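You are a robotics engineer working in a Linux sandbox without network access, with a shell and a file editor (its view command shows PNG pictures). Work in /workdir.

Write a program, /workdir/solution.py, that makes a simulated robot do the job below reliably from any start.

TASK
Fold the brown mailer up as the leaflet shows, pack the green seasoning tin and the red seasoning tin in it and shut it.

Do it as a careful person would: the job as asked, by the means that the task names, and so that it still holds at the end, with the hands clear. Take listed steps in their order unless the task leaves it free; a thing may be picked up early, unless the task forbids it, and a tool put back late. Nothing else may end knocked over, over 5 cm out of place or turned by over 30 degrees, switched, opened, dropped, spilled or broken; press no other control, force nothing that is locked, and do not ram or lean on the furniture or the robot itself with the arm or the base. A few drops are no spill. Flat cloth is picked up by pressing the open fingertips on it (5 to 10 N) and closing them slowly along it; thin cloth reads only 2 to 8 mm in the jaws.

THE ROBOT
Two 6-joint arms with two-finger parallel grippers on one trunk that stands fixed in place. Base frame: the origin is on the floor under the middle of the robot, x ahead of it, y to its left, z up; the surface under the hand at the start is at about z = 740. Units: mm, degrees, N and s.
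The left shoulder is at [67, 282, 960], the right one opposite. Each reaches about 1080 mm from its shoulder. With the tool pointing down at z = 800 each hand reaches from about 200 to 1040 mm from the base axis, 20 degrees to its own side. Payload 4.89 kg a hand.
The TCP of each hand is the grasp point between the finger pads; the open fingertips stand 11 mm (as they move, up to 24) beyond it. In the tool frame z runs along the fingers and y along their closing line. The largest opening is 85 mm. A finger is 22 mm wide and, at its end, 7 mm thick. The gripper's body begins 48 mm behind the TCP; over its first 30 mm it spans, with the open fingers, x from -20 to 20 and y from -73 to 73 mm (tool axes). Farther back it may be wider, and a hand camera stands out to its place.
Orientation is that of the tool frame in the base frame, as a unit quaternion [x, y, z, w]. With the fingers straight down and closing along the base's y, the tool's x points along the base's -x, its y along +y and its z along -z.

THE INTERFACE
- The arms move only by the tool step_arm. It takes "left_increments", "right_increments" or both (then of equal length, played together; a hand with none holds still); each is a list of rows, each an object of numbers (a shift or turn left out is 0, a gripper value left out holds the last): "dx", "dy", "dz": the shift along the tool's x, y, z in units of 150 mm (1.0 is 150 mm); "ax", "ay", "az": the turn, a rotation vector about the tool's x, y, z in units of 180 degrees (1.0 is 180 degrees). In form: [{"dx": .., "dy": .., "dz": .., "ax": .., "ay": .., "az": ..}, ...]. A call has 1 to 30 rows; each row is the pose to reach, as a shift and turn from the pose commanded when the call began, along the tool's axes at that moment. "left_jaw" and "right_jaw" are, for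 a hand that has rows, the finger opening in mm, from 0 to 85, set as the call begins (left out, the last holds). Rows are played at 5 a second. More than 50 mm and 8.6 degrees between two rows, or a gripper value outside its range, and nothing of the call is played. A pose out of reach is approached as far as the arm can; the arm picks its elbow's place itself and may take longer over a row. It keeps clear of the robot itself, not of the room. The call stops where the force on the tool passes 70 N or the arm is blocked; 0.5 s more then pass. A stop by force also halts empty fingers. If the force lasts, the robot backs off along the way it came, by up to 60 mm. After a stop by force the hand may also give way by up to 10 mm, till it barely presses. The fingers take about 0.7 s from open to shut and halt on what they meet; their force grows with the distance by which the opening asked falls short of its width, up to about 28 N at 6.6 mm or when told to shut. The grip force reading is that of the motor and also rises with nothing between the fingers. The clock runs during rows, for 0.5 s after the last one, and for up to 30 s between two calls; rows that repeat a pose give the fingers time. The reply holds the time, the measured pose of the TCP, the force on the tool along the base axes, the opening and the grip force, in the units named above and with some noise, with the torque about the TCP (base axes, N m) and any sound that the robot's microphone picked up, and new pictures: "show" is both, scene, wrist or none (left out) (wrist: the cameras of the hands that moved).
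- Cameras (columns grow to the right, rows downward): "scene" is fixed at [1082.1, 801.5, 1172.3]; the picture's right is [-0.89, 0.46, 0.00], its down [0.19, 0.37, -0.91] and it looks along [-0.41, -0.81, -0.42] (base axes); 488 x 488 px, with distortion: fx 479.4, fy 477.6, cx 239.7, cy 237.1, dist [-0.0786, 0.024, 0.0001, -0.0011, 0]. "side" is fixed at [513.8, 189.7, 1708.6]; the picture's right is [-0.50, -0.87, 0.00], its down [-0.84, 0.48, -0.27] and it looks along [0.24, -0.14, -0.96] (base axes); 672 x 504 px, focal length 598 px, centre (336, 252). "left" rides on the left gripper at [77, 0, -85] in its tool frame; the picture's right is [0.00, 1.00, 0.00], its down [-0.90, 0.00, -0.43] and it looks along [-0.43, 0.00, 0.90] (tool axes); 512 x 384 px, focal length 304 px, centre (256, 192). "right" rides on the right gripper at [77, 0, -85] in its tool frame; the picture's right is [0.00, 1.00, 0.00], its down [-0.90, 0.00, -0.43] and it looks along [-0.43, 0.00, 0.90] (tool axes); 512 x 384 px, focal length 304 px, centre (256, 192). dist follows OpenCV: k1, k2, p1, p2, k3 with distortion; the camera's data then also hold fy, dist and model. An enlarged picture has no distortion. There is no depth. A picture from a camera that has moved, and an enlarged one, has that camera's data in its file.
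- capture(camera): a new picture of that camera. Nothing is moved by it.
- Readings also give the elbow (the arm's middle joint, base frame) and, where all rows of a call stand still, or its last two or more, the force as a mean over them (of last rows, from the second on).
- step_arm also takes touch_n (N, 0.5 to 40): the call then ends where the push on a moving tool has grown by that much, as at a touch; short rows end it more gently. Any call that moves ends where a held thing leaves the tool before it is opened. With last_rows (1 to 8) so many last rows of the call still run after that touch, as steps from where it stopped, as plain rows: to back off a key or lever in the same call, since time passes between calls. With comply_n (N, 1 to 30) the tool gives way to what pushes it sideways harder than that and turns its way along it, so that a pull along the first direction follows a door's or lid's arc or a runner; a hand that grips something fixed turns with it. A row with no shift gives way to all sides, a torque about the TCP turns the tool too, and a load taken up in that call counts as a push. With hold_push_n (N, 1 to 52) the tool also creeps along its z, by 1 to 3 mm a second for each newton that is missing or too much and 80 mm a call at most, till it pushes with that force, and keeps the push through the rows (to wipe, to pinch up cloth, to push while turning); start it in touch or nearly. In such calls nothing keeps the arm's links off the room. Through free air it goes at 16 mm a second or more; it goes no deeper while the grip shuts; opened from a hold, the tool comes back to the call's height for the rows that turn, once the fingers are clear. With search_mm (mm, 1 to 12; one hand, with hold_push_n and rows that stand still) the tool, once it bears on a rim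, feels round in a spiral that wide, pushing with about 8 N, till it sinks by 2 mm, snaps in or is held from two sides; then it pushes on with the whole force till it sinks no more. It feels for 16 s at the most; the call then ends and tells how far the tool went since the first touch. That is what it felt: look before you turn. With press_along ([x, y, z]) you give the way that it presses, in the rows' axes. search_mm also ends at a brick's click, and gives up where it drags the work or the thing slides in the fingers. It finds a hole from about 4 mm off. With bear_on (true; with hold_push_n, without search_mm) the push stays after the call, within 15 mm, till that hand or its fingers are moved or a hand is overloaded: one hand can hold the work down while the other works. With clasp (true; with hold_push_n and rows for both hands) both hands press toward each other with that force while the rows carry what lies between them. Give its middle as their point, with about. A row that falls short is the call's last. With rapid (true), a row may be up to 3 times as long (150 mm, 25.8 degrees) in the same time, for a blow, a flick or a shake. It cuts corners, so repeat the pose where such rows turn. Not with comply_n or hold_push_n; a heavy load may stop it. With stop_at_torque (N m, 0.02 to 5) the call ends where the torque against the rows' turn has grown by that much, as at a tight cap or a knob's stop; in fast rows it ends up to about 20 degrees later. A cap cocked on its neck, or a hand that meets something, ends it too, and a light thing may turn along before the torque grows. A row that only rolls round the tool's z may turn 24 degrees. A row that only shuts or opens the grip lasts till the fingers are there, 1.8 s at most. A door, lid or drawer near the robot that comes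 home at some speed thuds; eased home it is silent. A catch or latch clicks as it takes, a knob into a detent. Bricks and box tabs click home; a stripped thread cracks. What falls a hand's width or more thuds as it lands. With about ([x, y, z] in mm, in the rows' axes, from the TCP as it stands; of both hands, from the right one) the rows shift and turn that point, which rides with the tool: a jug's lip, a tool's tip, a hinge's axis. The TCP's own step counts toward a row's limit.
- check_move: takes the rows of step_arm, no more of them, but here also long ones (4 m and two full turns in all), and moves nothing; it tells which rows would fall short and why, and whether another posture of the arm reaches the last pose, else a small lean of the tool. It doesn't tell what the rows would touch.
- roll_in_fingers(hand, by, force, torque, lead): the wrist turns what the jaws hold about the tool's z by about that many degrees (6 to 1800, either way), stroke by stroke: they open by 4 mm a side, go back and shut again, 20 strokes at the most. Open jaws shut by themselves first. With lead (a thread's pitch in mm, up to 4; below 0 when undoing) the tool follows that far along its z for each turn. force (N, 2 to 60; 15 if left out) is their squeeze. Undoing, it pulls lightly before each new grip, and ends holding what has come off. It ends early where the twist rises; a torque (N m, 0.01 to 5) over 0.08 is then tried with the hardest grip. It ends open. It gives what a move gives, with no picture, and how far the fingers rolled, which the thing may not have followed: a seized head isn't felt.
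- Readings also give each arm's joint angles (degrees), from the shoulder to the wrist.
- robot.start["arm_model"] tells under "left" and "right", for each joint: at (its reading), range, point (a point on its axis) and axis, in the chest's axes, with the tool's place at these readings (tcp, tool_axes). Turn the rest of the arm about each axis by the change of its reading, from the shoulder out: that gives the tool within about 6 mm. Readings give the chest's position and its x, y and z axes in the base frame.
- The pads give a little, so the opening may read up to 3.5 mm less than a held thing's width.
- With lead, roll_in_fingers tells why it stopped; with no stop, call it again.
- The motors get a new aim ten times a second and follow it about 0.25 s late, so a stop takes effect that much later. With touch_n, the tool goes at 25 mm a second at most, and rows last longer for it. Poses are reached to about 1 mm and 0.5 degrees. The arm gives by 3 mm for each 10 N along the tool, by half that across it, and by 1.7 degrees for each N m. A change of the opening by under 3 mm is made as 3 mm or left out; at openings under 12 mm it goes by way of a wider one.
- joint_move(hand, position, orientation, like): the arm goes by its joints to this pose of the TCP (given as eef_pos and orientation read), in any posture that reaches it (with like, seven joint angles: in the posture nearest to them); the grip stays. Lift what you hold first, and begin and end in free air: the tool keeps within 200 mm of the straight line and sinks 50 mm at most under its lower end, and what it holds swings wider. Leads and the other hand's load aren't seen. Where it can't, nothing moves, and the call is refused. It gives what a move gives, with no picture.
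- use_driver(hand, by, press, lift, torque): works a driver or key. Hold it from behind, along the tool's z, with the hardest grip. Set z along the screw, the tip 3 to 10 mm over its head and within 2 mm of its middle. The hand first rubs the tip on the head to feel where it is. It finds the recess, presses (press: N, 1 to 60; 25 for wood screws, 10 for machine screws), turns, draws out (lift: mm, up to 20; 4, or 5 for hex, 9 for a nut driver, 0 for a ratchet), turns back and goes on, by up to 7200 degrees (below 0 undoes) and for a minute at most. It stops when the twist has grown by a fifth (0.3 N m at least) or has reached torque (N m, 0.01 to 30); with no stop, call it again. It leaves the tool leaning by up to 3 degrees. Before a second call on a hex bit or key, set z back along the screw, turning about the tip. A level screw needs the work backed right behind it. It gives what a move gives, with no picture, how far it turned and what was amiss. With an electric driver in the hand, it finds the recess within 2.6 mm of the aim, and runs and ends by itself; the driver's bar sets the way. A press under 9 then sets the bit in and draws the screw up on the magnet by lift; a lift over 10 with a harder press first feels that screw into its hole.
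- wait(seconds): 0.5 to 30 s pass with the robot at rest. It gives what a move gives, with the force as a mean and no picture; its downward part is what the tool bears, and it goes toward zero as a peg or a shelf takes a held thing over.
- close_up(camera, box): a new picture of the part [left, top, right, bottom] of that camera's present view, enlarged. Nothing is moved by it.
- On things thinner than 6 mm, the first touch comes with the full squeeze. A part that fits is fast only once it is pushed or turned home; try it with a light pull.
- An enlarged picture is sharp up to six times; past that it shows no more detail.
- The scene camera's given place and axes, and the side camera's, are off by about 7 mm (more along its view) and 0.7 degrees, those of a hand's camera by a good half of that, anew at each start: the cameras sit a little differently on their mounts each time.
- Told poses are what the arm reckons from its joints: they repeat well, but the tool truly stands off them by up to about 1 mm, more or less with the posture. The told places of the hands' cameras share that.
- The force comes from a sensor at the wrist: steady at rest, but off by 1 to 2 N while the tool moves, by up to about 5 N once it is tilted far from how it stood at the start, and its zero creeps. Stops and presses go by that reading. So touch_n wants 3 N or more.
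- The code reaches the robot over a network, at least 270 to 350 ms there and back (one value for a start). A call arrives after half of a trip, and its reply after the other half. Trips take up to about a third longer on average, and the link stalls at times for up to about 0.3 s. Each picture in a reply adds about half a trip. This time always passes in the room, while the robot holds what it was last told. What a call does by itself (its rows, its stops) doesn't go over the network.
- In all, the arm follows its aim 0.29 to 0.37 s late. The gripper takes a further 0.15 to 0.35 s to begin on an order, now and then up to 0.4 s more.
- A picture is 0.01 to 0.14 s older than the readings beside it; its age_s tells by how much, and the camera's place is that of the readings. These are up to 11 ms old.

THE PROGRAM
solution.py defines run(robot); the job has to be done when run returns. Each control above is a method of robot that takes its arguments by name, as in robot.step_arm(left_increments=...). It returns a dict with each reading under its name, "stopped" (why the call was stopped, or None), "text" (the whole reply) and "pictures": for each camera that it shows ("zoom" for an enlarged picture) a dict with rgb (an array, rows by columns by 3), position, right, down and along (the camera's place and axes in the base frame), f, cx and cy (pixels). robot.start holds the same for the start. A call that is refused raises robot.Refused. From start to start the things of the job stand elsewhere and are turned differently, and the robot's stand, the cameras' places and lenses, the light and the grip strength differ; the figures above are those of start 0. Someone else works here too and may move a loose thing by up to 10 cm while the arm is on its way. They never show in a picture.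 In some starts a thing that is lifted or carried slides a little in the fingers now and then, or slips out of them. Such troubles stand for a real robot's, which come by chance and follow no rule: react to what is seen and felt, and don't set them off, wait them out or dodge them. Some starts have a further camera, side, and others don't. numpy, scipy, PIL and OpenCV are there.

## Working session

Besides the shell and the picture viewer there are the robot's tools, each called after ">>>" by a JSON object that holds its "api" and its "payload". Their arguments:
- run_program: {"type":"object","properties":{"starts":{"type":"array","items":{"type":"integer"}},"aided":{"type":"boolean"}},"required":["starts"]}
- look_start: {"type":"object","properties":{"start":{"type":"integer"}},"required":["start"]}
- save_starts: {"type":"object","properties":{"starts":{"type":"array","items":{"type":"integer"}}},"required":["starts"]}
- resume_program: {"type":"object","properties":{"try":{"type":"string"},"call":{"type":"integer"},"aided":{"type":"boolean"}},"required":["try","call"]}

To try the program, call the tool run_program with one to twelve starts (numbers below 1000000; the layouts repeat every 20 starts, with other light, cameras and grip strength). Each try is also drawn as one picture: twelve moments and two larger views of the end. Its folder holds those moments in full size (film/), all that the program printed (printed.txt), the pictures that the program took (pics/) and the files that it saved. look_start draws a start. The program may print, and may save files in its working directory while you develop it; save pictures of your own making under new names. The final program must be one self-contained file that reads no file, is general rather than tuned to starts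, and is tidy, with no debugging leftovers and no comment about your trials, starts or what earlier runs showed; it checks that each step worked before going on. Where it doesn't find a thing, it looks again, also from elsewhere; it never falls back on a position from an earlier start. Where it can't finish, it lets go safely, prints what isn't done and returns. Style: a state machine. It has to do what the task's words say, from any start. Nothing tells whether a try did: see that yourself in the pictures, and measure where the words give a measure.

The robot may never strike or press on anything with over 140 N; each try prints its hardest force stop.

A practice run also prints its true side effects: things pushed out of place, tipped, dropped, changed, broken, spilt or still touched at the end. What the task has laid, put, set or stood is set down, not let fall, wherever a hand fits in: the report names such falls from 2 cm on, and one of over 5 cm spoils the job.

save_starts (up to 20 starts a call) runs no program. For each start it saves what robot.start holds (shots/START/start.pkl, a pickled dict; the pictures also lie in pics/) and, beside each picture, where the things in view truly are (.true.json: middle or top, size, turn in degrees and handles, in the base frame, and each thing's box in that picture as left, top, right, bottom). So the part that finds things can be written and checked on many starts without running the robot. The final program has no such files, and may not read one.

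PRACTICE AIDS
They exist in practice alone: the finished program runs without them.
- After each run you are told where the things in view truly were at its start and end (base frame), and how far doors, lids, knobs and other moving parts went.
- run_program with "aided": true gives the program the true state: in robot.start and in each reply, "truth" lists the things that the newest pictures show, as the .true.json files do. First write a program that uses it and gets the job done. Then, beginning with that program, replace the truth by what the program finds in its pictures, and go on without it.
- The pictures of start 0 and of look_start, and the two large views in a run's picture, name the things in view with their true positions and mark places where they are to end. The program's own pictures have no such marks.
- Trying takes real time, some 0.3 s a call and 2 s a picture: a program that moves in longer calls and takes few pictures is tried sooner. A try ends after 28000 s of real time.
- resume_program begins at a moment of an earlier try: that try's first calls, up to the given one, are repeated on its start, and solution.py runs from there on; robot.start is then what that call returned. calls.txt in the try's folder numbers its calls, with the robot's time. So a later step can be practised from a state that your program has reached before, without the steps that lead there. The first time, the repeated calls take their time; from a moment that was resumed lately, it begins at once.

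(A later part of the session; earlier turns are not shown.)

```bash
cd /workdir && sed -n 1,420p src/h_job.py
```

```text
# ---------------------------------------------------------------- the job

MOVED = 12.0  # a thing that is seen this far off has moved
FAIR = 0.8  # a thing that is seen less plainly than this is not seen


class Job:
    """The state machine. A state does its step, checks it, and raises Trouble if it has to be tried again."""

    TRIES = 6

    def __init__(self, robot):
        self.rig = Rig(robot)
        self.eyes = Eyes(self.rig)
        self.planner = self.table = self.box = self.board = self.home = self.parking = self.stations = None
        self.folds, self.outcomes, self.firm, self.locked = {}, [], set(), []
        self.tins, self.beds, self.slots = {}, {}, {}
        self.stage = self.holding = self.held = self.carried = None
        self.last_try = False
        self.states = [
            ("survey the table", self.survey),
            ("move the board aside", self.park_board),
            ("calibrate the cameras on the blank", self.calibrate),
            ("crease the front wall", partial(self.crease, "crease front", "front")),
            ("crease the tuck flap", partial(self.crease, "crease tuck", "tuck")),
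            ("fold the back wall up", self.fold_back),
            ("fold the front wall up", self.fold_front),
            ("fold the first back ear in", partial(self.fold_ear, "first ears", 1)),
            ("fold the first front ear in", partial(self.fold_ear, "first ears", -1)),
            ("stand the walls upright", self.straighten_walls),
            ("lean the lid clear of the first side", partial(self.lean_lid, "first side")),
            ("crease the first side", partial(self.crease, "first side", "side")),
            ("roll the first side over", partial(self.roll_side, "first side")),
            ("fold the second back ear in", partial(self.fold_ear, "second ears", 1)),
            ("fold the second front ear in", partial(self.fold_ear, "second ears", -1)),
            ("lean the lid clear of the second side", partial(self.lean_lid, "second side")),
            ("crease the second side", partial(self.crease, "second side", "side")),
            ("roll the second side over", partial(self.roll_side, "second side")),
            ("fold one wing in", partial(self.fold_wing, "second wing")),
            ("fold the other wing in", partial(self.fold_wing, "first wing")),
            ("fold the tuck flap", self.fold_tuck),
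            ("pack the green tin", partial(self.pack, "green")),
            ("pack the red tin", partial(self.pack, "red")),
            ("shut the lid", self.shut),
            ("put the board back", self.return_board)]

    def run(self):
        state, tries = 0, 0
        while state < len(self.states):
            name, action = self.states[state]
            self.last_try = tries == self.TRIES - 1
            try:
                if tries:
                    self.recover()
                action()
                print("done:", name)
                state, tries = state + 1, 0
            except (Trouble, ValueError) as trouble:
                print(f"trouble ({name}): {trouble}")
                tries += 1
                if tries == self.TRIES:
                    self.give_up(state)
                    break
                if isinstance(trouble, NoWay) and self.stage:
                    self.stations.update(self.planner.replan(self.stations, self.stage, spot_of(self.box)))
        self.clear_hands()

    def recover(self):
        """After trouble: draw back a hand that is at the work, and see what has become of the mailer."""
        rig = self.rig
        for hand in set(HANDS) - rig.busy:
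            if np.linalg.norm(rig.force(hand)) > 12:
                rig.move(hand, shift(12 * unit(rig.force(hand))) @ rig.aim[hand])
                rig.aim[hand] = rig.pose(hand)
            if not self.carried and rig.clearance(hand, rig.joints(hand), rig.opening(hand), self.blocks())[0] < 0:
                rig.jaw(hand, max(rig.opening(hand), 28))
                rig.move(hand, rig.aim[hand] @ shift(0, 0, -70), step=15)
        if self.stations:
            self.put_tin_back()
            self.see_mailer()

    def give_up(self, state):
        undone = [name for name, _ in self.states[state:]]
        try:
            self.recover()
        except Trouble as trouble:
            print("trouble (let go):", trouble)
        if self.home is not None and len(undone) > 1:
            try:
                self.return_board()
                undone.pop()
            except Trouble as trouble:
                print("trouble (put the board back):", trouble)
        print("NOT DONE:", "; ".join(undone))

    def clear_hands(self):
        try:
            self.release()
            for hand in HANDS:
                self.rig.rest(hand, self.blocks())
        except Trouble as trouble:
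            print("NOT DONE: take the hands away:", trouble)

    # ------------------------------------------------ what is where

    def blocks(self, mailer=True, board=True):
        blocks = list(self.planner.blocks) if self.planner else []
        if mailer and self.box is not None:
            blocks += panel_blocks(self.box, self.folds)
        if board and self.board is not None:
            blocks.append(board_block(self.board))
        return blocks

    def find(self, name, hands, points, measure, wish, coming=None, glance=False, tried=()):
        """Look from one place after another, till a thing is plainly where it was thought to be or two views agree.

        `measure` notes what a picture shows, and returns how far off the thing was and how plainly it is seen.
        A glance is a first picture from where the hand stands.
        """
        hands, tried, doubt = [hand for hand in hands if hand not in self.rig.busy], list(tried), 0
        for attempt in range(7):
            try:
                if glance and not attempt:
                    picture = self.eyes.capture(hands[0])
                else:
                    picture = self.eyes.look(hands, points(), wish, self.blocks(), tried, coming)
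            except NoWay:
                continue
            moved, plain = measure(picture, doubt)
            if moved < MOVED and plain > (FAIR if attempt or glance else 1):
                return picture
            doubt += plain < FAIR
        raise Trouble(f"the {name} is not found")

    def see_mailer(self, hands=HANDS, side=0, height=1.0, **options):
        """Returns how far the mailer is from where it was thought to be. Folds that changed are seen from two sides."""
        before, points, pictures = self.box, outline_of(self.folds), []
        wishes = [vec(0.15 * side, -0.45, height)]
        if self.outcomes:
            changing = np.vstack([outline_of({**self.folds, **outcome}, outcome) for outcome in self.outcomes])
            points = np.vstack([points[::2], changing[np.linspace(0, len(changing) - 1, len(points)).astype(int)]])
            wishes.append(vec(0.85 * (side or 1), 0.15, height))
        for wish in wishes:
            pictures.append(self.find("mailer", hands, lambda: place(self.box, points),
                                      partial(self.measure_mailer, earlier=pictures), self.box[:3, :3] @ wish,
                                      tried=[picture.camera[:3, 3] for picture in pictures], **options))
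        self.outcomes = []
        return offset(before, self.box)

    def measure_mailer(self, picture, doubt, earlier=()):
        box, plain, folds = self.eyes.mailer([picture, *earlier], self.box, self.folds, self.outcomes, self.firm, doubt)
        moved = offset(box, self.box)
        if plain > FAIR:
            self.box = box
            self.folds.update(folds)
        return moved, plain

    def fold(self, name):
        return self.folds.get(name, 0.0)

    def expect(self, *outcomes):
        """The folds are about to change to one of some outcomes, likely to the first, or else not at all."""
        before = {name: self.fold(name) for outcome in outcomes for name in outcome if name not in self.firm}
        self.outcomes = [{name: outcome.get(name, before[name]) for name in before} for outcome in (*outcomes, {})]
        self.folds.update(self.outcomes[0])

    def see_board(self, hands=HANDS, **options):
        """Returns how far the board, or a tin that is seen with it, is from where it was thought to be."""
        def measure(picture, doubt):
            board, plain = self.eyes.board(picture, lying(self.board), doubt)
            moved = offset(board, lying(self.board))
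            if plain > FAIR:
                self.board = alike(spot_of(board), self.board)
            return moved, plain

        before = lying(self.board)
        shot = self.find("board", hands, lambda: place(lying(self.board), BOARD_OUTLINE * 1.5), measure, Z, **options)
        moves = [offset(before, lying(self.board))]
        for colour in self.unpacked():
            tin, plain = self.eyes.tin(shot, colour, lying(self.board + (0, 0, 90), TABLE + BOARD[2]), 0)
            if plain > 1 and self.on_board(tin):
                moves.append(offset(tin, self.tins.get(colour, tin)))
                self.tins[colour] = self.resting(tin)
        return max(moves)

    def see_tin(self, colour, hands, **options):
        """Returns how far a tin is from where it was thought to be."""
        def measure(picture, doubt):
            tin, plain = self.eyes.tin(picture, colour, self.tins[colour], doubt)
            moved = offset(tin, self.tins[colour])
            if plain > FAIR:
                self.tins[colour] = self.resting(tin)
            return moved, plain

        before = self.tins.setdefault(colour, lying(self.board, TABLE + BOARD[2]))
        wish = self.box[:3, :3] @ vec(0, -0.25, 1) if self.in_box(before) else Z
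        self.find(f"{colour} tin", hands, lambda: place(self.tins[colour], TIN_OUTLINE * 3), measure, wish, **options)
        return offset(before, self.tins[colour])

    def unpacked(self):
        return [colour for colour in COLOURS if colour not in self.slots]

    def on_board(self, tin):
        return (abs(spot_of(inverse(lying(self.board)) @ tin)[:2]) < BOARD[:2] / 2).all()

    def in_box(self, tin):
        return (abs(spot_of(inverse(self.box) @ tin)[:2]) < (85, 50)).all()

    def resting(self, tin):
        """A tin's pose, level and at the height of what is under it."""
        return lying(spot_of(tin), TABLE + (BOARD[2] if self.on_board(tin) else CARD if self.in_box(tin) else 0))

    def survey(self):
        self.table, leaflet, blank, self.board = self.eyes.layout()
        self.rig.table, self.planner = self.table, Planner(self.rig, self.table, leaflet)
        self.box = lying(blank)
        self.see_mailer()
        self.see_board()
        self.parking, self.stations = self.planner.plan(spot_of(self.box), self.board)

    def calibrate(self):
        """Both cameras look at the blank from all sides, which tells how they sit on their mounts."""
        self.bring_mailer("crease front")
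        pictures = []
        for hand, bearing in itertools.product(HANDS, (0, 90, 180, 270)):
            points = place(self.box, outline_of(self.folds))
            picture = self.eyes.look([hand], points, vec(cos(bearing), sin(bearing), 1.8), self.blocks(), [])
            moved, plain = self.measure_mailer(picture, 0)
            if plain > FAIR:
                pictures.append(picture)
                if moved > 2.5 * MOVED:
                    raise Trouble("the blank was moved")
        if min(sum(picture.hand == hand for picture in pictures) for hand in HANDS) < 3:
            raise Trouble("the blank is not plainly seen")
        self.box = self.eyes.calibrate(pictures, self.box)

    # ------------------------------------------------ moving things over the table

    def next_leg(self, way, grips, opening, blocks, longest):
        """The hand and the grip that take a thing farthest along a way, and that part of the way."""
        lengths = np.cumsum(np.linalg.norm(np.diff(way, axis=0, prepend=way[:1]) * (1, 1, 3), axis=1))
        way, best = way[:max(2, np.searchsorted(lengths, longest))], None
        for hand, grip in itertools.product(HANDS, grips):
            poses = np.concatenate([lying(way[:1]) @ grip @ shift(0, 0, -95), lying(way) @ grip])
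            room, joints, _, _ = self.planner.reach(hand, poses, blocks, opening)
            count = np.cumprod((room > 8) & (abs(np.diff(joints[:, 5], prepend=joints[0, 5])) < 90)).sum() - 1
            there = gap(self.rig.aim[hand], poses[1])[0] < 30
            merit = count + min(room[:count + 1].min(), 40) / 50 + there / 2 if count > 1 else 0
            if merit and (best is None or merit > best[0]):
                best = (merit, hand, grip, way[:count])
        if best is None:
            raise NoWay("neither hand can move the thing on")
        return best[1:]

    def drag(self, hand, grip, opening, leg, gains, force, see):
        """Press on a thing and draw it along, unless it has moved. The fingers slip, and go farther by the gains."""
        rig, slip = self.rig, (np.asarray(gains) - 1) * (leg - leg[0])
        poses = lying(leg + slip - slip[-1] / 2) @ grip
        rig.transfer(hand, poses[0] @ shift(0, 0, -95), self.blocks(), jaw=opening)
        if see([hand], glance=True) > MOVED:
            return False
        rig.fly(hand, poses[0] @ shift(0, 0, -95), self.blocks())
        rig.ease(hand, shift(10 * Z) @ poses[0])
        if not rig.touch(hand, 18, force=4):
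            raise Trouble("the fingers met nothing to drag")
        poses[:, 2, 3] = rig.aim[hand][2, 3]
        stop = rig.push(hand, np.concatenate([[rig.aim[hand]] * 3, poses[1:]]), force, -Z, step=15, angle=3)
        rig.move(hand, rig.aim[hand] @ shift(0, 0, -95))
        rig.aim[hand] = rig.pose(hand)
        if stop:
            raise Trouble(f"the drag was stopped: {stop}")
        return True

    def part_tins(self):
        """The fingers need room between the tins, so a tin near the board's middle is drawn to its end of the board."""
        for _ in range(4):
            board = lying(self.board)
            tins = {colour: inverse(board) @ tin for colour, tin in self.tins.items() if self.on_board(tin)}
            for colour, tin in tins.items():
                end = np.copysign(1, 2 * tin[1, 3] - sum(pose[1, 3] for pose in tins.values()))
                if min(end * place(tin, TIN_OUTLINE)[:, 1]) < 16:
                    break
            else:
                return
            here = spot_of(self.tins[colour])
            way = np.linspace(here, alike(spot_of(board @ lying((0, 52 * end, 90))), here), 5)
            hand, grip, leg = self.next_leg(way, [TIN_PRESS, HALF_TURN @ TIN_PRESS], 50, self.blocks(board=False), 700)
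            self.drag(hand, grip, 50, leg, 1.0, 6, partial(self.see_tin, colour))
            self.see_board([hand])

    def move_board(self, goal):
        self.release()
        self.see_board()
        for _ in range(8):
            if np.linalg.norm(self.board[:2] - goal[:2]) < 12 and abs(wrap(2 * (self.board[2] - goal[2]))) < 14:
                return
            self.part_tins()
            blocks = self.blocks(board=False)
            way = self.planner.slide(BOARD_OUTLINE, self.board, alike(goal, self.board), blocks)
            if way is None:
                raise Trouble("there is no free way for the board")
            hand, grip, leg = self.next_leg(way, [BOARD_PRESS, HALF_TURN @ BOARD_PRESS], 70, blocks, 700)
            if self.drag(hand, grip, 70, leg, 1.0, 12, self.see_board):
                self.home = leg[0] if self.home is None else self.home
                self.tins = {colour: tin for colour, tin in self.tins.items() if not self.on_board(tin)}
                self.board = leg[-1]
                self.see_board([hand])
        raise Trouble("the board does not get to its place")

    def park_board(self):
        self.move_board(self.parking)

    def return_board(self):
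        self.stage = None
        self.move_board(self.home)

    def wall_hold(self, wall):
        return "high wall" if self.fold(("wing", wall)) > 45 else "low wall"

    def carry(self, hand, grip, leg):
        """Take the box along by a finished side wall."""
        rig, wall = self.rig, 1 if grip[0, 3] > 0 else -1
        self.hold(self.wall_hold(wall), hand, -wall, bear=False)
        rig.rest(other(hand), self.blocks())
        rig.unload(hand)
        start, rig.load[hand] = rig.aim[hand], np.zeros((1, 4))
        stop = rig.move(hand, shift(2 * Z) @ lying(leg[1:]) @ inverse(self.box) @ start, step=15, angle=4)
        rig.load[hand] = NO_LOAD
        self.box, self.held = (lying(spot_of(rig.aim[hand] @ inverse(start) @ pose)) for pose in (self.box, self.held))
        if stop:
            self.release()
            raise Trouble(f"the box was not carried along: {stop}")
        rig.bear(hand, HOLDS[self.wall_hold(wall)].force)

    def in_place(self, stage):
        """Whether the mailer is at the spot of a stage, or near it with room enough."""
        (goal, hand, side, planned), here = self.stations[stage], spot_of(self.box)
        margin = min(self.planner.margin(STAGES[stage], hand, side, here[None])[0],
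                     self.planner.off_board(STAGES[stage], side, here[None], self.board)[0])
        off = np.linalg.norm(vec(*(here - goal)[:2], 3 * wrap(here[2] - goal[2])))
        return off < 9 or off < (45 if self.locked else 22) and margin > min(planned - 10, 12)

    def bring_mailer(self, stage):
        self.stage, gains = stage, vec(1.25, 1.25, 1.7)
        for _ in range(16):
            if self.in_place(stage):
                return
            blocks = self.blocks(mailer=False)
            way = self.planner.slide(outline_of(self.folds), spot_of(self.box), self.stations[stage][0], blocks)
            if way is None:
                raise NoWay("there is no free way for the mailer")
            with contextlib.suppress(NoWay):
                grips = [sided(HOLDS[self.wall_hold(wall)].pose, -wall) for wall in self.locked]
                self.carry(*self.next_leg(way, grips, 20, blocks, 900))
                continue
            if self.slots:
                raise NoWay("neither hand reaches a wall of the box")
            self.release()
            flat = self.fold("back") < 30
            grips = [turn(Z, angle) @ FLOOR_PRESS for angle in (0, 90, 180, 270)] if flat else [LEANING_PRESS]
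            mover, grip, leg = self.next_leg(way, grips, 80, blocks, 230 if flat else 130)
            if self.drag(mover, grip, 80, circling(leg), gains, 15, self.see_mailer):
                self.box = lying(leg[-1])
                self.see_mailer([mover])
                asked, went = leg[-1] - leg[0], spot_of(self.box) - leg[0]
                if np.linalg.norm(asked[:2]) > 60:
                    gains[:2] = np.clip(gains[0] * (asked[:2] @ asked[:2]) / max(asked[:2] @ went[:2], 1), 1.0, 1.6)
                if abs(asked[2]) > 10:
                    gains[2] = np.clip(gains[2] / max(wrap(went[2]) / asked[2], 0.1), 1.0, 2.4)
        raise Trouble("the mailer does not get to its place")

    # ------------------------------------------------ holding the mailer

    def hold(self, name, hand, side, bear=True):
        """Have a hand hold the mailer, for work on the given side, while the other hand watches."""
        rig, hold = self.rig, HOLDS[name]
        if self.holding == (name, hand, side):
            if bear:
                self.see_mailer([other(hand)], side)
            sunk = TABLE + hold.pose[2, 3] - rig.pose(hand)[2, 3]
            if offset(self.box, self.held) < 14 and sunk < (4 if name == "high wall" else 12):
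                if bear and rig.force(hand)[2] < 0.6 * hold.force:
                    rig.bear(hand, hold.force)
                return
        self.release()
        for _ in range(4):
            entry, pose = self.box @ sided([hold.entry, hold.pose], side)
            rig.transfer(hand, entry, self.blocks(), jaw=hold.opening)
            with rig.staying(hand):
                if self.see_mailer([other(hand)], side, coming=rig.balls_at(hand, [entry, pose])) < MOVED:
                    break
        else:
            raise Trouble("the mailer does not stay in one place")
        self.holding, self.held = (name, hand, side), self.box
        rig.busy.add(hand)
        try:
            rig.ease(hand, self.box @ sided([hold.entry, hold.near], side))
            if hold.pinch:
                rig.jaw(hand, 0, rows=6)
                met = 6 < rig.opening(hand) < 13
            else:
                met = rig.touch(hand, 18) and abs(rig.pose(hand)[2, 3] - (self.box @ hold.pose)[2, 3]) < 5
            if not met:
                raise Trouble(f"the {hand} hand missed its hold")
            if bear:
                rig.bear(hand, hold.force)
            if self.see_mailer([other(hand)], side, glance=True) > MOVED:
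                raise Trouble("the mailer moved away from under the hand")
        except Trouble:
            self.release()
            raise

    def release(self):
        if self.holding:
            (name, hand, side), rig = self.holding, self.rig
            with contextlib.suppress(NoWay):
                rig.rest(other(hand), self.blocks())
            self.holding = None
```

```bash
cd /workdir
sed -n 420,820p src/h_job.py
```

```text
            self.holding = None
            rig.busy.discard(hand)
            rig.unload(hand)
            if HOLDS[name].pinch:
                rig.jaw(hand, HOLDS[name].opening)
            rig.go(hand, self.held @ sided([HOLDS[name].near, HOLDS[name].entry], side), step=25)

    def prepare(self, stage):
        """Get a stage ready. Returns the working hand, its side, and a function that places its ways."""
        _, hand, side, _ = self.stations[stage]
        for _ in range(2):
            self.bring_mailer(stage)
            self.hold(STAGES[stage].hold_name, other(hand), side)
            if self.in_place(stage):
                break
        return hand, side, lambda poses: self.box @ sided(poses, side)

    # ------------------------------------------------ folding

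    def crease(self, stage, name):
        """Catch a free edge of the flat card and push it up, so that it stays off the table."""
        rig, edge = self.rig, EDGES[name]
        hand, side, at = self.prepare(stage)
        if self.edge_height(name, side) < 9:
            rig.transfer(hand, at(edge.at(0, 8, 40)), self.blocks(), jaw=20)
            if name == "side":
                self.expect({("inner", side): 22}, {("top", side): 16, ("inner", side): 4})
            else:
                self.expect({name: 17})
            rig.go(hand, at(edge.at(0, 8, 6)))
            if not rig.touch(hand, 14):
                raise Trouble("the fingers did not find the table")
            height = rig.pose(hand)[2, 3] - tip_reach(20) - TABLE + 0.7
            rig.go(hand, [at(edge.at(0, 7, height))] * 2)
            inward = -self.box[:3, :3] @ (edge.out * (side, 1, 1))
            rig.push(hand, [rig.aim[hand]] * 7, edge.force, inward)
            angles = list(np.linspace(0, edge.angle, int(edge.angle * edge.length / 171) + 1)[1:]) + [edge.angle]
            stroke = at([edge.at(angle) for angle in angles]) @ inverse(at(edge.at(0))) @ rig.aim[hand]
            rig.push(hand, stroke, edge.force, inward)
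            rig.go(hand, at([edge.at(edge.angle, 8), edge.at(0, 12, 0.7 * edge.length * sin(edge.angle))]), step=8)
            rig.go_by(hand, 30 * Z)
            self.see_mailer([hand], side)
        if self.edge_height(name, side) < 9:
            raise Trouble("the edge still lies on the table")

    def edge_height(self, name, side):
        edge = EDGES[name]
        tip = (edge.hinge + edge.out * edge.length) * (side, 1, 0)
        return place(panel_poses(self.folds)[("inner", side) if name == "side" else name], tip)[2]

    def overfold(self, hand, at, end):
        """Creases spring back, so a wall is held well past upright for a while."""
        rig = self.rig
        rig.go(hand, at([on_wall(end, angle) for angle in [*np.linspace(82, 156, 8), 156, 156]]), step=12)
        rig.wait(14)
        rig.go(hand, at([on_wall(end, angle) for angle in np.linspace(150, 72, 7)] + [on_wall(end, 72, 12)]), step=12)

    def fold_back(self):
        rig = self.rig
        hand, side, at = self.prepare("back")
        flat = self.fold("back") < 50
        rig.transfer(hand, at(shift(25 * Z) @ UNDER_LID[0] if flat else on_wall(1, 58, 45)), self.blocks(), jaw=20)
        self.expect({"back": 90, "lid": 2, "tuck": 19, ("back ear", 1): -15, ("back ear", -1): -15}, {"back": 68})
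        if flat:
            rig.go(hand, at(UNDER_LID[:2]))
            rig.go(hand, at(UNDER_LID[2:]), step=5)
            rig.go(hand, at(LID_OVER), step=20)
            rig.go(hand, at(LID_OVER[-2:2:-1] + [on_wall(1, 58, 45)]), step=25)
        rig.go(hand, at(on_wall(1, 62, 8)))
        self.overfold(hand, at, 1)
        rig.go(hand, at(on_wall(1, 72, 35)))
        self.see_mailer([hand], side)
        if self.fold("back") < 82:
            raise Trouble("the back wall does not stay upright")

    def fold_front(self):
        rig = self.rig
        hand, side, at = self.prepare("front")
        flat = self.fold("front") < 45
        rig.transfer(hand, at(shift(25 * Z) @ UNDER_FRONT[0] if flat else shift(40 * Z) @ on_wall(-1, 62, 25)),
                     self.blocks(), jaw=20)
        self.expect({"front": 90, ("front ear", 1): -15, ("front ear", -1): -15}, {"front": 55})
        if flat:
            rig.go(hand, at(UNDER_FRONT[:2]))
            rig.go(hand, at(UNDER_FRONT[2:]), step=5)
            rig.go(hand, at([on_wall(-1, angle) for angle in (50, 60, 72)]))
        else:
            rig.go(hand, at(on_wall(-1, 62, 25)))
        self.overfold(hand, at, -1)
        rig.go_by(hand, 60 * Z)
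        self.see_mailer([hand], side)
        if self.fold("front") < 82:
            raise Trouble("the front wall does not stay upright")

    def fold_ear(self, stage, end):
        rig = self.rig
        hand, side, at = self.prepare(stage)
        wall, ear = ("back", ("back ear", side)) if end > 0 else ("front", ("front ear", side))
        entry, *way = ear_way(end, np.clip(self.fold(wall) - 2, 80, 92))
        rig.transfer(hand, at(entry), self.blocks(), jaw=0)
        self.expect({ear: 90, wall: 78}, {ear: 90})
        rig.go(hand, at(way[0]))
        rig.go(hand, at(way[1:] + way[-1:]), step=12, angle=7)
        rig.wait(12)
        rig.go(hand, at(way[-2:5:-1] + [shift(15, 0, 60) @ way[6]]), step=15)
        self.see_mailer([hand], side)
        if self.fold(ear) < 75:
            raise Trouble("the ear does not stay in")

    def straighten_walls(self):
        """The side wall only fits over the ears if the front and back walls stand upright."""
        hand, side, at = self.prepare("first side")
        rig, leaning = self.rig, {wall: 89 for wall in ("front", "back") if self.fold(wall) < 88}
        if "front" in leaning:
            way = [flank((55, y, 40), Y, 0, 15) for y in (-85, -52)]
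            rig.transfer(hand, shift(60 * Z) @ at(way[0]), self.blocks(), jaw=0)
            rig.go(hand, at([way[0], way[1], way[1], way[0]]), step=8)
            rig.go_by(hand, 60 * Z)
        if "back" in leaning:
            up = vec(cos(35) * sin(45), sin(35) * sin(45), cos(45))
            way = [tool((78, y, 35), -up, np.cross(np.cross(up, Z), -up)) for y in (90, 63)]
            rig.transfer(hand, at(shift(80, 5, 20) @ way[0]), self.blocks(), jaw=0)
            rig.go(hand, at(way[0]))
            rig.go(hand, at([way[1], way[1], way[0]]), step=8)
            rig.go(hand, at(shift(80, 5, 20) @ way[0]))
        if leaning:
            self.expect(leaning)
            self.see_mailer([hand], side)
            if min(map(self.fold, leaning)) < 83:
                raise Trouble("a wall still leans outward")

    def lean_lid(self, stage):
        """A rising side flap has to pass in front of the lid's wing. Once a side is locked, the lid springs back."""
        rig = self.rig
        hand, side, at = self.prepare(stage)
        entry, pushed = before_lid(self.lid_face() - 22), before_lid(74 if self.locked else 58)
        rig.transfer(hand, at(entry), self.blocks(), jaw=0)
        self.expect({"lid": -3} if self.locked else {"back": 88 - self.fold("lid") / 2, "lid": self.fold("lid")})
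        rig.go(hand, at([pushed] * 3 + [entry]), step=6)
        self.see_mailer([hand], side)
        if self.lid_face() < 50:
            raise Trouble("the lid still leans over the side flap's way")

    def lid_face(self):
        """Where in y the lid's inner face stands, as high as a side flap reaches."""
        return place(panel_poses(self.folds)["lid"], (0, 177, CARD))[1]

    def squeeze_side(self, hand, at):
        """Pinch the double wall shut, which brings its tabs over the slots. Tells whether it did.

        The tabs may jam on the floor on their way; lifting in the grip frees them.
        """
        rig = self.rig
        for _ in range(3):
            rig.go(hand, [at(SQUEEZE)] * 6, jaw=7)
            if rig.opening(hand) > 12:
                rig.go(hand, [at(shift(10 * Z) @ SQUEEZE)] * 4, step=2)
            if rig.opening(hand) < 12:
                rig.move(hand, at(SQUEEZE), step=2)
                return True
            rig.go(hand, [rig.aim[hand]] * 3 + [at(SQUEEZE)], step=4, jaw=28)
        return False

    def roll_side(self, stage):
        """Raise the side flap, roll it over the ears, and press its tabs into the floor's slots."""
        rig = self.rig
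        if self.fold("back") < 80:
            self.straighten_walls()
        hand, side, at = self.prepare(stage)
        chain = [(name, side) for name in ("outer", "top", "inner")]
        flat = self.fold(chain[0]) < 30
        rig.transfer(hand, at(shift(30 * Z) @ SIDE_UP[0] if flat else shift(70, 0, 50) @ ROLL[3][0]), self.blocks(),
                     jaw=20 if flat else ROLL[3][1])
        outcomes = (90, 93, 86, 88), (89, 76, 95, 88), (52, 35, 70, 88), (52, 35, 70, 73)
        self.expect(*(dict(zip(chain + ["back"], angles)) for angles in outcomes))
        if flat:
            rig.go(hand, at(SIDE_UP[0]))
            rig.go(hand, at(SIDE_UP[1:6]), step=5)
            rig.go(hand, at(SIDE_UP[6:]), step=12)
        else:
            rig.go(hand, at(shift(70, 0, 8) @ ROLL[3][0]))
        for pose, opening in ROLL if flat else ROLL[3:]:
            rig.go(hand, [at(pose)] * 2, step=8, angle=7, jaw=opening)
        squeezed = self.squeeze_side(hand, at)
        if squeezed:
            rig.push(hand, [rig.aim[hand]] * 16, 48, -Z)
            rig.push(hand, [rig.aim[hand]] * 12, 30, -Z, jaw=20)
        rig.go(hand, rig.aim[hand] @ shift(0, 0, -110))
        rig.aim[hand] = rig.pose(hand)
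        self.see_mailer([hand], side)
        home = rig.clicks >= 2 or abs(sum(map(self.fold, chain)) - 270) < 12
        if not (squeezed and home and abs(self.fold(chain[0]) - 90) < 8):
            raise Trouble("the side wall is not locked")
        rig.clicks = 0
        self.locked.append(side)
        fixed = {"front": 89.5, "back": 90, ("front ear", side): 90, ("back ear", side): 90}
        fixed.update(zip(chain, (89.6, 93.5, 86)))
        self.folds.update(fixed)
        self.firm.update(fixed)

    def fold_wing(self, stage):
        rig = self.rig
        hand, side, at = self.prepare(stage)
        entry, *way = wing_way(self.fold("back") + self.fold("lid") - 90)
        rig.transfer(hand, at(entry), self.blocks(), jaw=0)
        self.expect({("wing", side): 98, "lid": self.fold("lid")})
        rig.go(hand, at(way[0]))
        rig.go(hand, at(way[1:] + way[-1:]), step=12, angle=7)
        rig.wait(12)
        rig.go(hand, at(way[-2:3:-1] + [shift(15, -50, 30) @ way[4]]), step=15)
        self.see_mailer([hand], side)
        if self.fold(("wing", side)) < 88:
            raise Trouble("the wing does not stay in")

    def fold_tuck(self):
        rig = self.rig
        hand, side, at = self.prepare("tuck")
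        self.expect({"tuck": self.fold("tuck")}, {"tuck": 55})
        self.see_mailer([hand], side)
        lid, tuck = self.fold("back") + self.fold("lid") - 90, self.fold("tuck")
        rig.transfer(hand, at(on_tuck(lid, tuck, 30) @ shift(0, 0, -55)), self.blocks(), jaw=40)
        self.expect({"lid": -18, "tuck": 69})
        rig.go(hand, at(on_tuck(lid, tuck, 30)), step=15)
        rig.go(hand, [at(on_tuck(lid, tuck))] * 6, jaw=0)
        if rig.opening(hand) > 1.5:
            rig.go(hand, at([on_tuck(*step) for step in TUCK_OVER if step[1] > tuck + 10]), step=12, angle=5)
            rig.wait(12)
            rig.go(hand, at([on_tuck(-40, 110), on_tuck(-25, 80)]), step=12, angle=5)
        rig.jaw(hand, 40, rows=3)
        rig.move(hand, rig.aim[hand] @ shift(0, 0, -70))
        self.see_mailer([hand], side)
        if self.fold("tuck") < 60 or self.fold("lid") > -11:
            raise Trouble("the tuck flap does not stay folded, with the lid leaning back")

    # ------------------------------------------------ packing and shutting

    def way_to_tin(self, colour, hand):
        """The poses that lead a hand down to a tin, which it takes by its long sides."""
        tin = self.tins[colour]
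        if self.in_box(tin):
            x, y, yaw = alike(spot_of(inverse(self.box) @ tin), vec(0, 0, 0))
            return self.box @ np.array(TIN_IN + [tin_rest(x, -3 * abs(x) / SLOT, y) @ turn(Z, yaw)]) @ TIN_GRIP
        ways = np.array([[shift(z * Z) @ pose @ TIN_GRIP for z in (60, 30, 0)] for pose in (tin, tin @ HALF_TURN)])
        rooms, joints, _, _ = self.planner.reach(hand, ways, self.blocks(board=False), 76)
        roll = self.rig.arms[hand].solve(self.box @ TIN_GRIP)[0][0, 5]
        return ways[np.argmax(np.minimum(rooms.min(1), 25) - abs(joints[:, 0, 5] - roll) / 20)]

    def pick(self, colour, hand):
        rig, inside = self.rig, self.in_box(self.tins[colour])
        opening = 66 if inside else 76
        for _ in range(4):
            rig.transfer(hand, self.way_to_tin(colour, hand)[0], self.blocks(), jaw=opening)
            if self.see_tin(colour, [hand], glance=not inside) < MOVED:
                break
        else:
            raise Trouble("the tin does not stay in one place")
        way = self.way_to_tin(colour, hand)
        self.beds.setdefault(colour, inverse(lying(self.board)) @ way[-1])
        rig.fly(hand, way[0], self.blocks())
        if rig.move(hand, way[1:], step=10, touch_n=8) is None or gap(rig.pose(hand), way[-1])[0] < 7:
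            rig.jaw(hand, 40, rows=6)
        if TIN[0] - 5 < rig.opening(hand) < TIN[0] + 5:
            rig.load[hand], self.carried = TIN_LOAD, (colour, hand)
        else:
            rig.jaw(hand, opening)
        self.back_out(hand, way)
        if not self.carried:
            raise Trouble("the fingers missed the tin")

    def back_out(self, hand, way):
        """Go back up a way that leads down."""
        above = [pose for pose in way[:0:-1] if pose[2, 3] > self.rig.aim[hand][2, 3] + 3]
        self.rig.go(hand, above + [way[0]], step=15)

    def holds_tin(self):
        """Whether the tin is still in the hand. One that has slipped out is to be sought under the hand."""
        if self.carried:
            (colour, hand), rig = self.carried, self.rig
            if not len(rig.load[hand]) or rig.opening(hand) < TIN[0] - 6:
                self.tins[colour] = self.resting(rig.pose(hand) @ inverse(TIN_GRIP))
                rig.load[hand], self.carried = NO_LOAD, None
        return self.carried is not None

    def let_tin_go(self, hand, opening):
        self.rig.load[hand], self.carried = NO_LOAD, None
        self.rig.jaw(hand, opening)

    def put_tin_back(self):
        """Lay a tin that is still in the hand where it was first taken from, where it lies flat."""
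        if self.holds_tin():
            (colour, hand), rig = self.carried, self.rig
            bed = lying(self.board) @ self.beds[colour]
            rig.transfer(hand, shift(60 * Z) @ bed, self.blocks(), step=30)
            if not rig.touch(hand, 75):
                raise Trouble("the tin does not come to rest")
            self.let_tin_go(hand, 76)
            self.tins[colour] = self.resting(bed @ inverse(TIN_GRIP))
            rig.go(hand, shift(60 * Z) @ bed, step=15)

    def carry_tin(self, goal):
        """A tin may slip out, so it goes low, round the box and the other tin, where the arm can take it that way."""
        (colour, hand), rig = self.carried, self.rig
        start = rig.aim[hand] @ inverse(TIN_GRIP)
        tins = [block(tin, (*-TIN[:2] / 2, 0), (*TIN[:2] / 2, 40)) for name, tin in self.tins.items() if name != colour]
        for _ in range(4):
            way = self.planner.slide(CARRY_OUTLINE, spot_of(start), spot_of(goal), self.blocks(board=False) + tins)
            if way is not None:
                poses = lying(way, TABLE + 70) @ TIN_GRIP
                joints, room = rig.arms[hand].solve(poses)
                room = np.minimum(room, rig.clearance(hand, joints, TIN[0], self.blocks()))
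                if room.min() > 2 and abs(np.diff(joints, axis=0)).max() < 90 and start[2, 3] < TABLE + 75:
                    rig.go(hand, poses[3::3], step=30)
                    break
        rig.transfer(hand, goal @ TIN_GRIP, self.blocks(), step=30)

    def box_stays(self, hand, way):
        """Whether the box is still in its place. If the tin hides too much of it, the other hand has a look."""
        rig = self.rig
        box, plain, _ = self.eyes.mailer([self.eyes.capture(hand)], self.box, self.folds, [], self.firm, 0)
        if plain > FAIR and offset(box, self.box) < MOVED:
            return True
        side = 2 * rig.arms[other(hand)].side * self.box[1, 0]
        with rig.staying(hand):
            return self.see_mailer([other(hand)], side, coming=rig.balls_at(hand, way)) < MOVED

    def put_tin_in(self, hand, way):
        """Lead the tin into the box, lower it till it rests, and take the hand out."""
        rig = self.rig
        if rig.move(hand, way[1], step=12) or rig.move(hand, way[2:], step=10, touch_n=15):
            rests = self.last_try and rig.pose(hand)[2, 3] < way[-1][2, 3] + TIN[2] + 4
        else:
            rests = rig.touch(hand, 14)
        if not (self.holds_tin() and rests):
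            self.back_out(hand, way)
            raise Trouble("the tin does not come to rest where it should")
        self.let_tin_go(hand, 61)
        rig.go(hand, [rig.aim[hand] @ shift(0, 0, -30), *way[-3::-1]], step=15)

    def packed(self, colour):
        """Whether a tin lies in the box and leaves room for the wings, the tuck flap and the other tin.

        A tin that lies askew there and cannot be taken up again is left at the last try.
        """
        corners = place(inverse(self.box) @ self.tins[colour], TIN_OUTLINE)
        middle = corners[:, 0].mean()
        neat = abs(corners[:, 0]).max() < 74 and -50 < corners[:, 1].min() < -30 and abs(middle) > 24
        if self.in_box(self.tins[colour]) and (neat or self.last_try):
            self.slots[colour] = np.copysign(SLOT, middle)
        return colour in self.slots

    def pack(self, colour):
        hand = self.stations["pack"][1]
        self.bring_mailer("pack")
        self.release()
        self.see_mailer([hand], height=1.6)
        self.see_board([hand])
        for name in self.unpacked():
            self.see_tin(name, [hand])
        if self.packed(colour):
            return
        if sum(map(self.on_board, self.tins.values())) > 1:
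            self.part_tins()
        x = -SLOT if SLOT in self.slots.values() else SLOT
        way = np.array(TIN_IN + [tin_rest(x, 8, y=2), tin_rest(x, 6)])
        self.pick(colour, hand)
        self.carry_tin(self.box @ way[0])
        if not self.box_stays(hand, self.box @ way @ TIN_GRIP):
            raise Trouble("the box is not where it was")
        grip, plain = self.eyes.held_tin(self.eyes.capture(hand), colour)
        if not self.holds_tin() or plain < FAIR:
            raise Trouble("the tin is not seen in the hand")
        if gap(grip, TIN_GRIP)[0] > 10 or gap(grip, TIN_GRIP)[1] > 8:
            raise Trouble("the tin has slid in the fingers")
        self.put_tin_in(hand, self.box @ way @ grip)
        self.tins[colour] = self.box @ shift(x, 5, CARD)
        self.see_mailer([hand], height=1.6)
        self.see_tin(colour, [hand], glance=True)
        if not self.packed(colour):
            raise Trouble("the tin does not lie in its place")

    def shut(self):
        """One fingertip brings the lid down while the other guides the tuck flap behind the front wall."""
        rig = self.rig
        hand, side, at = self.prepare("shut")
        start = shift(6 * Y) @ on_lid(min(self.fold("back") + self.fold("lid") - 96, -10), *LID_DOWN[0][1:])
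        rig.transfer(hand, at(start @ shift(0, 0, -45)), self.blocks(), jaw=85)
        self.expect({"lid": 90, "tuck": 90}, {"lid": 54, "tuck": 60})
        rig.go(hand, at(start), step=15)
        rig.go(hand, at([on_lid(*step) for step in LID_DOWN[1:]]), step=12)
        for step in TUCK_IN + LID_HOME:
            rig.go(hand, [at(on_lid(*step))] * 2, step=6, angle=5, jaw=step[3])
        rig.wait(12)
        rig.go_by(hand, 80 * Z, step=10)
        self.release()
        self.see_mailer(side=side, height=0.45)
        if self.fold("back") + self.fold("lid") < 175:
            raise Trouble("the lid is not shut")


def run(robot):
    Job(robot).run()
```

```bash
cd /workdir && ls runs | tail -15; ls runs/097_start211; cat runs/097_start211/printed.txt; wc -l runs/097_start211/calls.txt; sed -n 150,235p runs/097_start211/calls.txt | cut -c1-220
```

```text
096_start215
096_start216
096_start218
097_start204
097_start205
097_start207
097_start208
097_start211
097_start214
097_start217
097_start219
097_start221
097_start223
097_start229
097_start236
calls.txt
film
film.png
pics
printed.txt
solution.py
done: survey the table
done: move the board aside
done: calibrate the cameras on the blank
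done: crease the front wall
done: crease the tuck flap
done: fold the back wall up
trouble (fold the front wall up): the right hand finds nothing to press on
trouble (fold the front wall up): the right hand finds nothing to press on
trouble (fold the front wall up): the right hand finds nothing to press on
trouble (fold the front wall up): the right hand finds nothing to press on
trouble (fold the front wall up): the right hand finds nothing to press on
trouble (fold the front wall up): the right hand finds nothing to press on
NOT DONE: fold the front wall up; fold the first back ear in; fold the first front ear in; stand the walls upright; lean the lid clear of the first side; crease the first side; roll the first side over; fold the second back ear in; fold the second front ear in; lean the lid clear of the second side; crease the second side; roll the second side over; fold one wing in; fold the other wing in; fold the tuck flap; pack the green tin; pack the red tin; shut the lid
328 runs/097_start211/calls.txt
150 497.6 s step_arm
151 499.0 s step_arm
152 500.8 s step_arm
153 505.3 s step_arm
154 510.9 s step_arm
155 516.3 s step_arm
156 517.8 s step_arm
157 521.2 s step_arm
158 536.1 s wait
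159 540.7 s step_arm
160 541.9 s step_arm
161 547.0 s step_arm
162 547.4 s capture
163 555.1 s step_arm
164 555.5 s capture
165 567.9 s step_arm
166 571.5 s step_arm
167 573.0 s step_arm
168 575.3 s step_arm
169 576.8 s step_arm
170 578.5 s step_arm
171 586.0 s step_arm
172 587.3 s step_arm
173 588.7 s step_arm
174 589.0 s capture
175 596.6 s step_arm
176 599.6 s step_arm
177 606.6 s step_arm
178 613.5 s step_arm
179 615.0 s step_arm
180 616.5 s step_arm
181 620.6 s step_arm
182 621.0 s capture
183 625.3 s step_arm
184 626.7 s step_arm
185 627.1 s capture
186 633.5 s step_arm
187 635.0 s step_arm
188 642.0 s step_arm
189 643.7 s step_arm
190 645.1 s step_arm
191 650.8 s step_arm
192 652.2 s step_arm
193 652.5 s capture
194 657.0 s step_arm
195 660.0 s step_arm
196 662.2 s step_arm
197 664.9 s step_arm
198 667.4 s step_arm
199 673.0 s step_arm
200 674.6 s step_arm
201 681.9 s step_arm
202 683.8 s step_arm
203 685.1 s step_arm
204 691.0 s step_arm
205 691.4 s capture
206 699.1 s step_arm
207 706.2 s step_arm
208 707.8 s step_arm
209 713.4 s step_arm
210 713.8 s capture
211 719.3 s step_arm
212 722.3 s step_arm
213 724.6 s step_arm
214 727.2 s step_arm
215 729.8 s step_arm
216 735.3 s step_arm
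217 736.7 s step_arm
218 738.4 s step_arm
219 745.7 s step_arm
220 747.3 s step_arm
221 753.3 s step_arm
222 754.7 s step_arm
223 755.0 s capture
224 762.8 s step_arm
225 764.2 s step_arm
226 771.3 s step_arm
227 772.9 s step_arm
228 778.6 s step_arm
229 780.1 s step_arm
230 780.5 s capture
231 785.0 s step_arm
232 787.9 s step_arm
233 789.5 s step_arm
234 791.6 s step_arm
235 794.2 s step_arm
```

```bash
cd /workdir && cat mk.py dev/boot.py dev/e63.py; ls runs/097_start211/pics | head -80; cat runs/097_start223/printed.txt | tail -15
```

```text
#!/usr/bin/env python3
"""mk.py final | mk.py [truth] [last=N] [tries=N] [resume=RUN:CALL[:NSTATES],...] [extra dev files]"""
import sys,glob,pickle
a=sys.argv[1:]; o=dict(x.split('=') for x in a if '=' in x)
s=''.join(open(f).read() for f in sorted(glob.glob('/workdir/src/*.py')))
if 'final' not in a:
    r=None
    if 'resume' in o:
        r=[]
        for one in o['resume'].split(','):
            run,c,*last=one.split(':'); S=pickle.load(open(sorted(glob.glob('/workdir/runs/'+run+'*'))[0]+'/saved.pkl','rb')); k,d=pickle.loads(S[int(c)])
            d.pop('margins',None); d['last']=k+int(last[0]) if last else 99; r.append(pickle.dumps((k,d)))
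    s+='\nRESUME=%r\nLAST=%s\nTRIES=%s\nLOUD=%s\n'%(r,o.get('last',99),o.get('tries',6),o.get('loud',int('resume' in o)))+open('/workdir/dev/aid.py').read()
    if 'truth' in a: s+=open('/workdir/dev/truth_eyes.py').read()
    for f in a:
        if '=' not in f and f!='truth': s+=open('/workdir/dev/'+f+'.py').read()
open('/workdir/solution.py','w').write(s); exec(compile(s,'solution.py','exec'),{}); print(len(s.splitlines()),'lines')

# dev: a job's state from the truth, for resumes of unaided tries
ARM = {'left': {'at': [-2.79, 2.99, 0.0, 108.73, 111.73, 89.94, -2.78], 'range': [[-170.0, 170.0], [-95.0, 112.0], [0.0, 0.0], [2.0, 164.0], [-66.0, 273.0], [-170.0, 170.0], [-175.0, 175.0]], 'point': [[60.0, 420.0, 0.0], [66.7, 282.2, 0.0], [66.7, 282.2, 0.0], [82.5, 414.1, 424.4], [446.2, 431.8, 279.3], [452.4, 305.0, 279.3], [552.3, 309.8, 179.3]], 'axis': [[0.0, 0.0, -1.0], [-0.0488, 0.9988, 0.0], [0.0, 0.0, 0.0], [-0.0488, 0.9988, 0.0], [0.0488, -0.9988, 0.0], [0.9988, 0.0488, 0.0001], [-0.0001, 0.001, 1.0]], 'slides': [False, False, False, False, False, False, False], 'tcp': [552.3, 309.6, 37.3], 'tool_axes': [[-1.0, -0.0002, -0.0001], [-0.0002, 1.0, -0.001], [0.0001, -0.001, -1.0]]}, 'right': {'at': [12.03, 3.46, 0.0, 98.39, 101.82, 90.02, 12.07], 'range': [[-170.0, 170.0], [-95.0, 112.0], [0.0, 0.0], [2.0, 164.0], [-66.0, 273.0], [-170.0, 170.0], [-175.0, 175.0]], 'point': [[60.0, -420.0, 0.0], [31.2, -285.0, 0.0], [31.2, -285.0, 0.0], [83.6, -407.8, 424.2], [458.8, -327.8, 343.7], [432.4, -203.6, 343.7], [530.1, -182.8, 243.7]], 'axis': [[0.0, 0.0, 1.0], [-0.2085, 0.978, 0.0], [0.0, 0.0, 0.0], [-0.2085, 0.978, 0.0], [0.2085, -0.978, 0.0], [-0.978, -0.2085, 0.0005], [-0.0005, -0.0004, -1.0]], 'slides': [False, False, False, False, False, False, False], 'tcp': [530.0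, -182.9, 101.6], 'tool_axes': [[-1.0, 0.0006, 0.0005], [0.0006, 1.0, -0.0004], [-0.0005, -0.0004, -1.0]]}}
Eyes.__init__ = lambda self, rig: self.__dict__.update(rig=rig, figure=MailerFigure(), grey={h: np.zeros(3) for h in HANDS}, fixes=np.zeros((2, 6)))
def run(robot):
    robot.start['arm_model'] = ARM; absorb(robot.start); job = Job(robot); rig = job.rig
    peek(rig); [job.eyes.capture(h) for h in HANDS]
    job.box, job.folds = true_box(), true_folds()
    try: experiment(job, rig)
    finally: dump(job)
def tell(job, hand, side, label='', look=True):
    rig = job.rig
    if look: job.eyes.capture(hand)
    B = true_box(); F = true_folds(); s = side; fresh = {t['name'] for t in TRUTH['fresh']}
    p = place(panel_poses(F)['inner', s], (s * 226, 0, 1.5))
    out = ' '.join(short({n: F[n]}) + '?' * (FULL[n] not in fresh) for n in (('outer', s), ('top', s), ('inner', s), 'front', 'back', ('front ear', s), ('back ear', s)) if n in F) + ' tab %.1f %.1f' % (abs(p[0]), p[2])
    print(label, 'F', B[:3, :3].T @ rig.force(hand), 'w%.1f g%.0f' % (rig.opening(hand), rig.readings[hand + '_grasp_force']), place(inverse(B) @ rig.pose(hand), (0, 0, 24.2)), out if look else '', 'holder', (B[:3, :3].T @ rig.force(other(hand))).round(), 'clicks', rig.clicks)
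def experiment(job, rig):
    hand = min(HANDS, key=lambda h: rig.force(h)[2]); side = 1
    box = lying((522.4, -25.2, -65.0)) @ lying((2.7, -0.9, 0.4), 0)
    at = lambda p: box @ sided(p, side)
    face = lambda: place(panel_poses(true_folds())['lid'], (0, 177, CARD))[1]
    def T(l):
        peek(rig); tell(job, hand, side, l); F = true_folds(); print('     ', short({n: F[n] for n in ('lid', 'tuck', ('wing', 1)) if n in F}), 'face %.1f' % face(), spot_of(inverse(true_box()) @ box))
    def blocks(): job.folds = true_folds(); return job.blocks()
    rig.busy.add(other(hand))
    def lean(y):
        y0 = face()
        rig.transfer(hand, at(before_lid(y0 - 20)), blocks(), jaw=0)
        rig.go(hand, at([before_lid(y)] * 3), step=6); T('push %d' % y)
        rig.go(hand, at(before_lid(y0 - 20)), step=6); T('off')
    lean(63)
    rig.transfer(hand, at(shift(30 * Z) @ SIDE_UP[0]), blocks(), jaw=20)
    rig.go(hand, at(SIDE_UP[0])); rig.go(hand, at(SIDE_UP[1:6]), step=5); rig.go(hand, at(SIDE_UP[6:]), step=12); T('up')
    for k, (pose, opening) in enumerate(ROLL):
        rig.go(hand, [at(pose)] * 2, step=8, angle=7, jaw=opening)
    T('rolled')
    print(job.squeeze_side(hand, at)); T('squeezed')
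    rig.push(hand, [rig.aim[hand]] * 16, 48, -Z)
    rig.push(hand, [rig.aim[hand]] * 12, 30, -Z, jaw=20)
    rig.go(hand, rig.aim[hand] @ shift(0, 0, -110)); rig.aim[hand] = rig.pose(hand); T('locked')
    for y in (66, 76, 86): lean(y)
000_left.json
000_left.png
000_right.json
000_right.png
000_scene.json
000_scene.png
000_side.json
000_side.png
005_left.json
005_left.png
007_left.json
007_left.png
010_left.json
010_left.png
012_right.json
012_right.png
015_right.json
015_right.png
017_right.json
017_right.png
021_left.json
021_left.png
025_right.json
025_right.png
028_right.json
028_right.png
035_left.json
035_left.png
038_left.json
038_left.png
040_left.json
040_left.png
053_left.json
053_left.png
057_left.json
057_left.png
069_left.json
069_left.png
071_left.json
071_left.png
074_left.json
074_left.png
077_left.json
077_left.png
079_left.json
079_left.png
082_left.json
082_left.png
091_right.json
091_right.png
093_right.json
093_right.png
097_right.json
097_right.png
101_right.json
101_right.png
106_left.json
106_left.png
111_left.json
111_left.png
123_left.json
123_left.png
126_left.json
126_left.png
143_right.json
143_right.png
148_right.json
148_right.png
162_right.json
162_right.png
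165_right.json
165_right.png
178_right.json
178_right.png
182_right.json
182_right.png
198_right.json
198_right.png
200_right.json
200_right.png
done: crease the second side
done: roll the second side over
done: fold one wing in
done: fold the other wing in
done: fold the tuck flap
done: pack the green tin
done: pack the red tin
done: shut the lid
trouble (put the board back): neither hand can move the thing on
trouble (put the board back): neither hand can move the thing on
trouble (put the board back): neither hand can move the thing on
trouble (put the board back): neither hand can move the thing on
trouble (put the board back): neither hand can move the thing on
trouble (put the board back): neither hand can move the thing on
NOT DONE: put the board back
```

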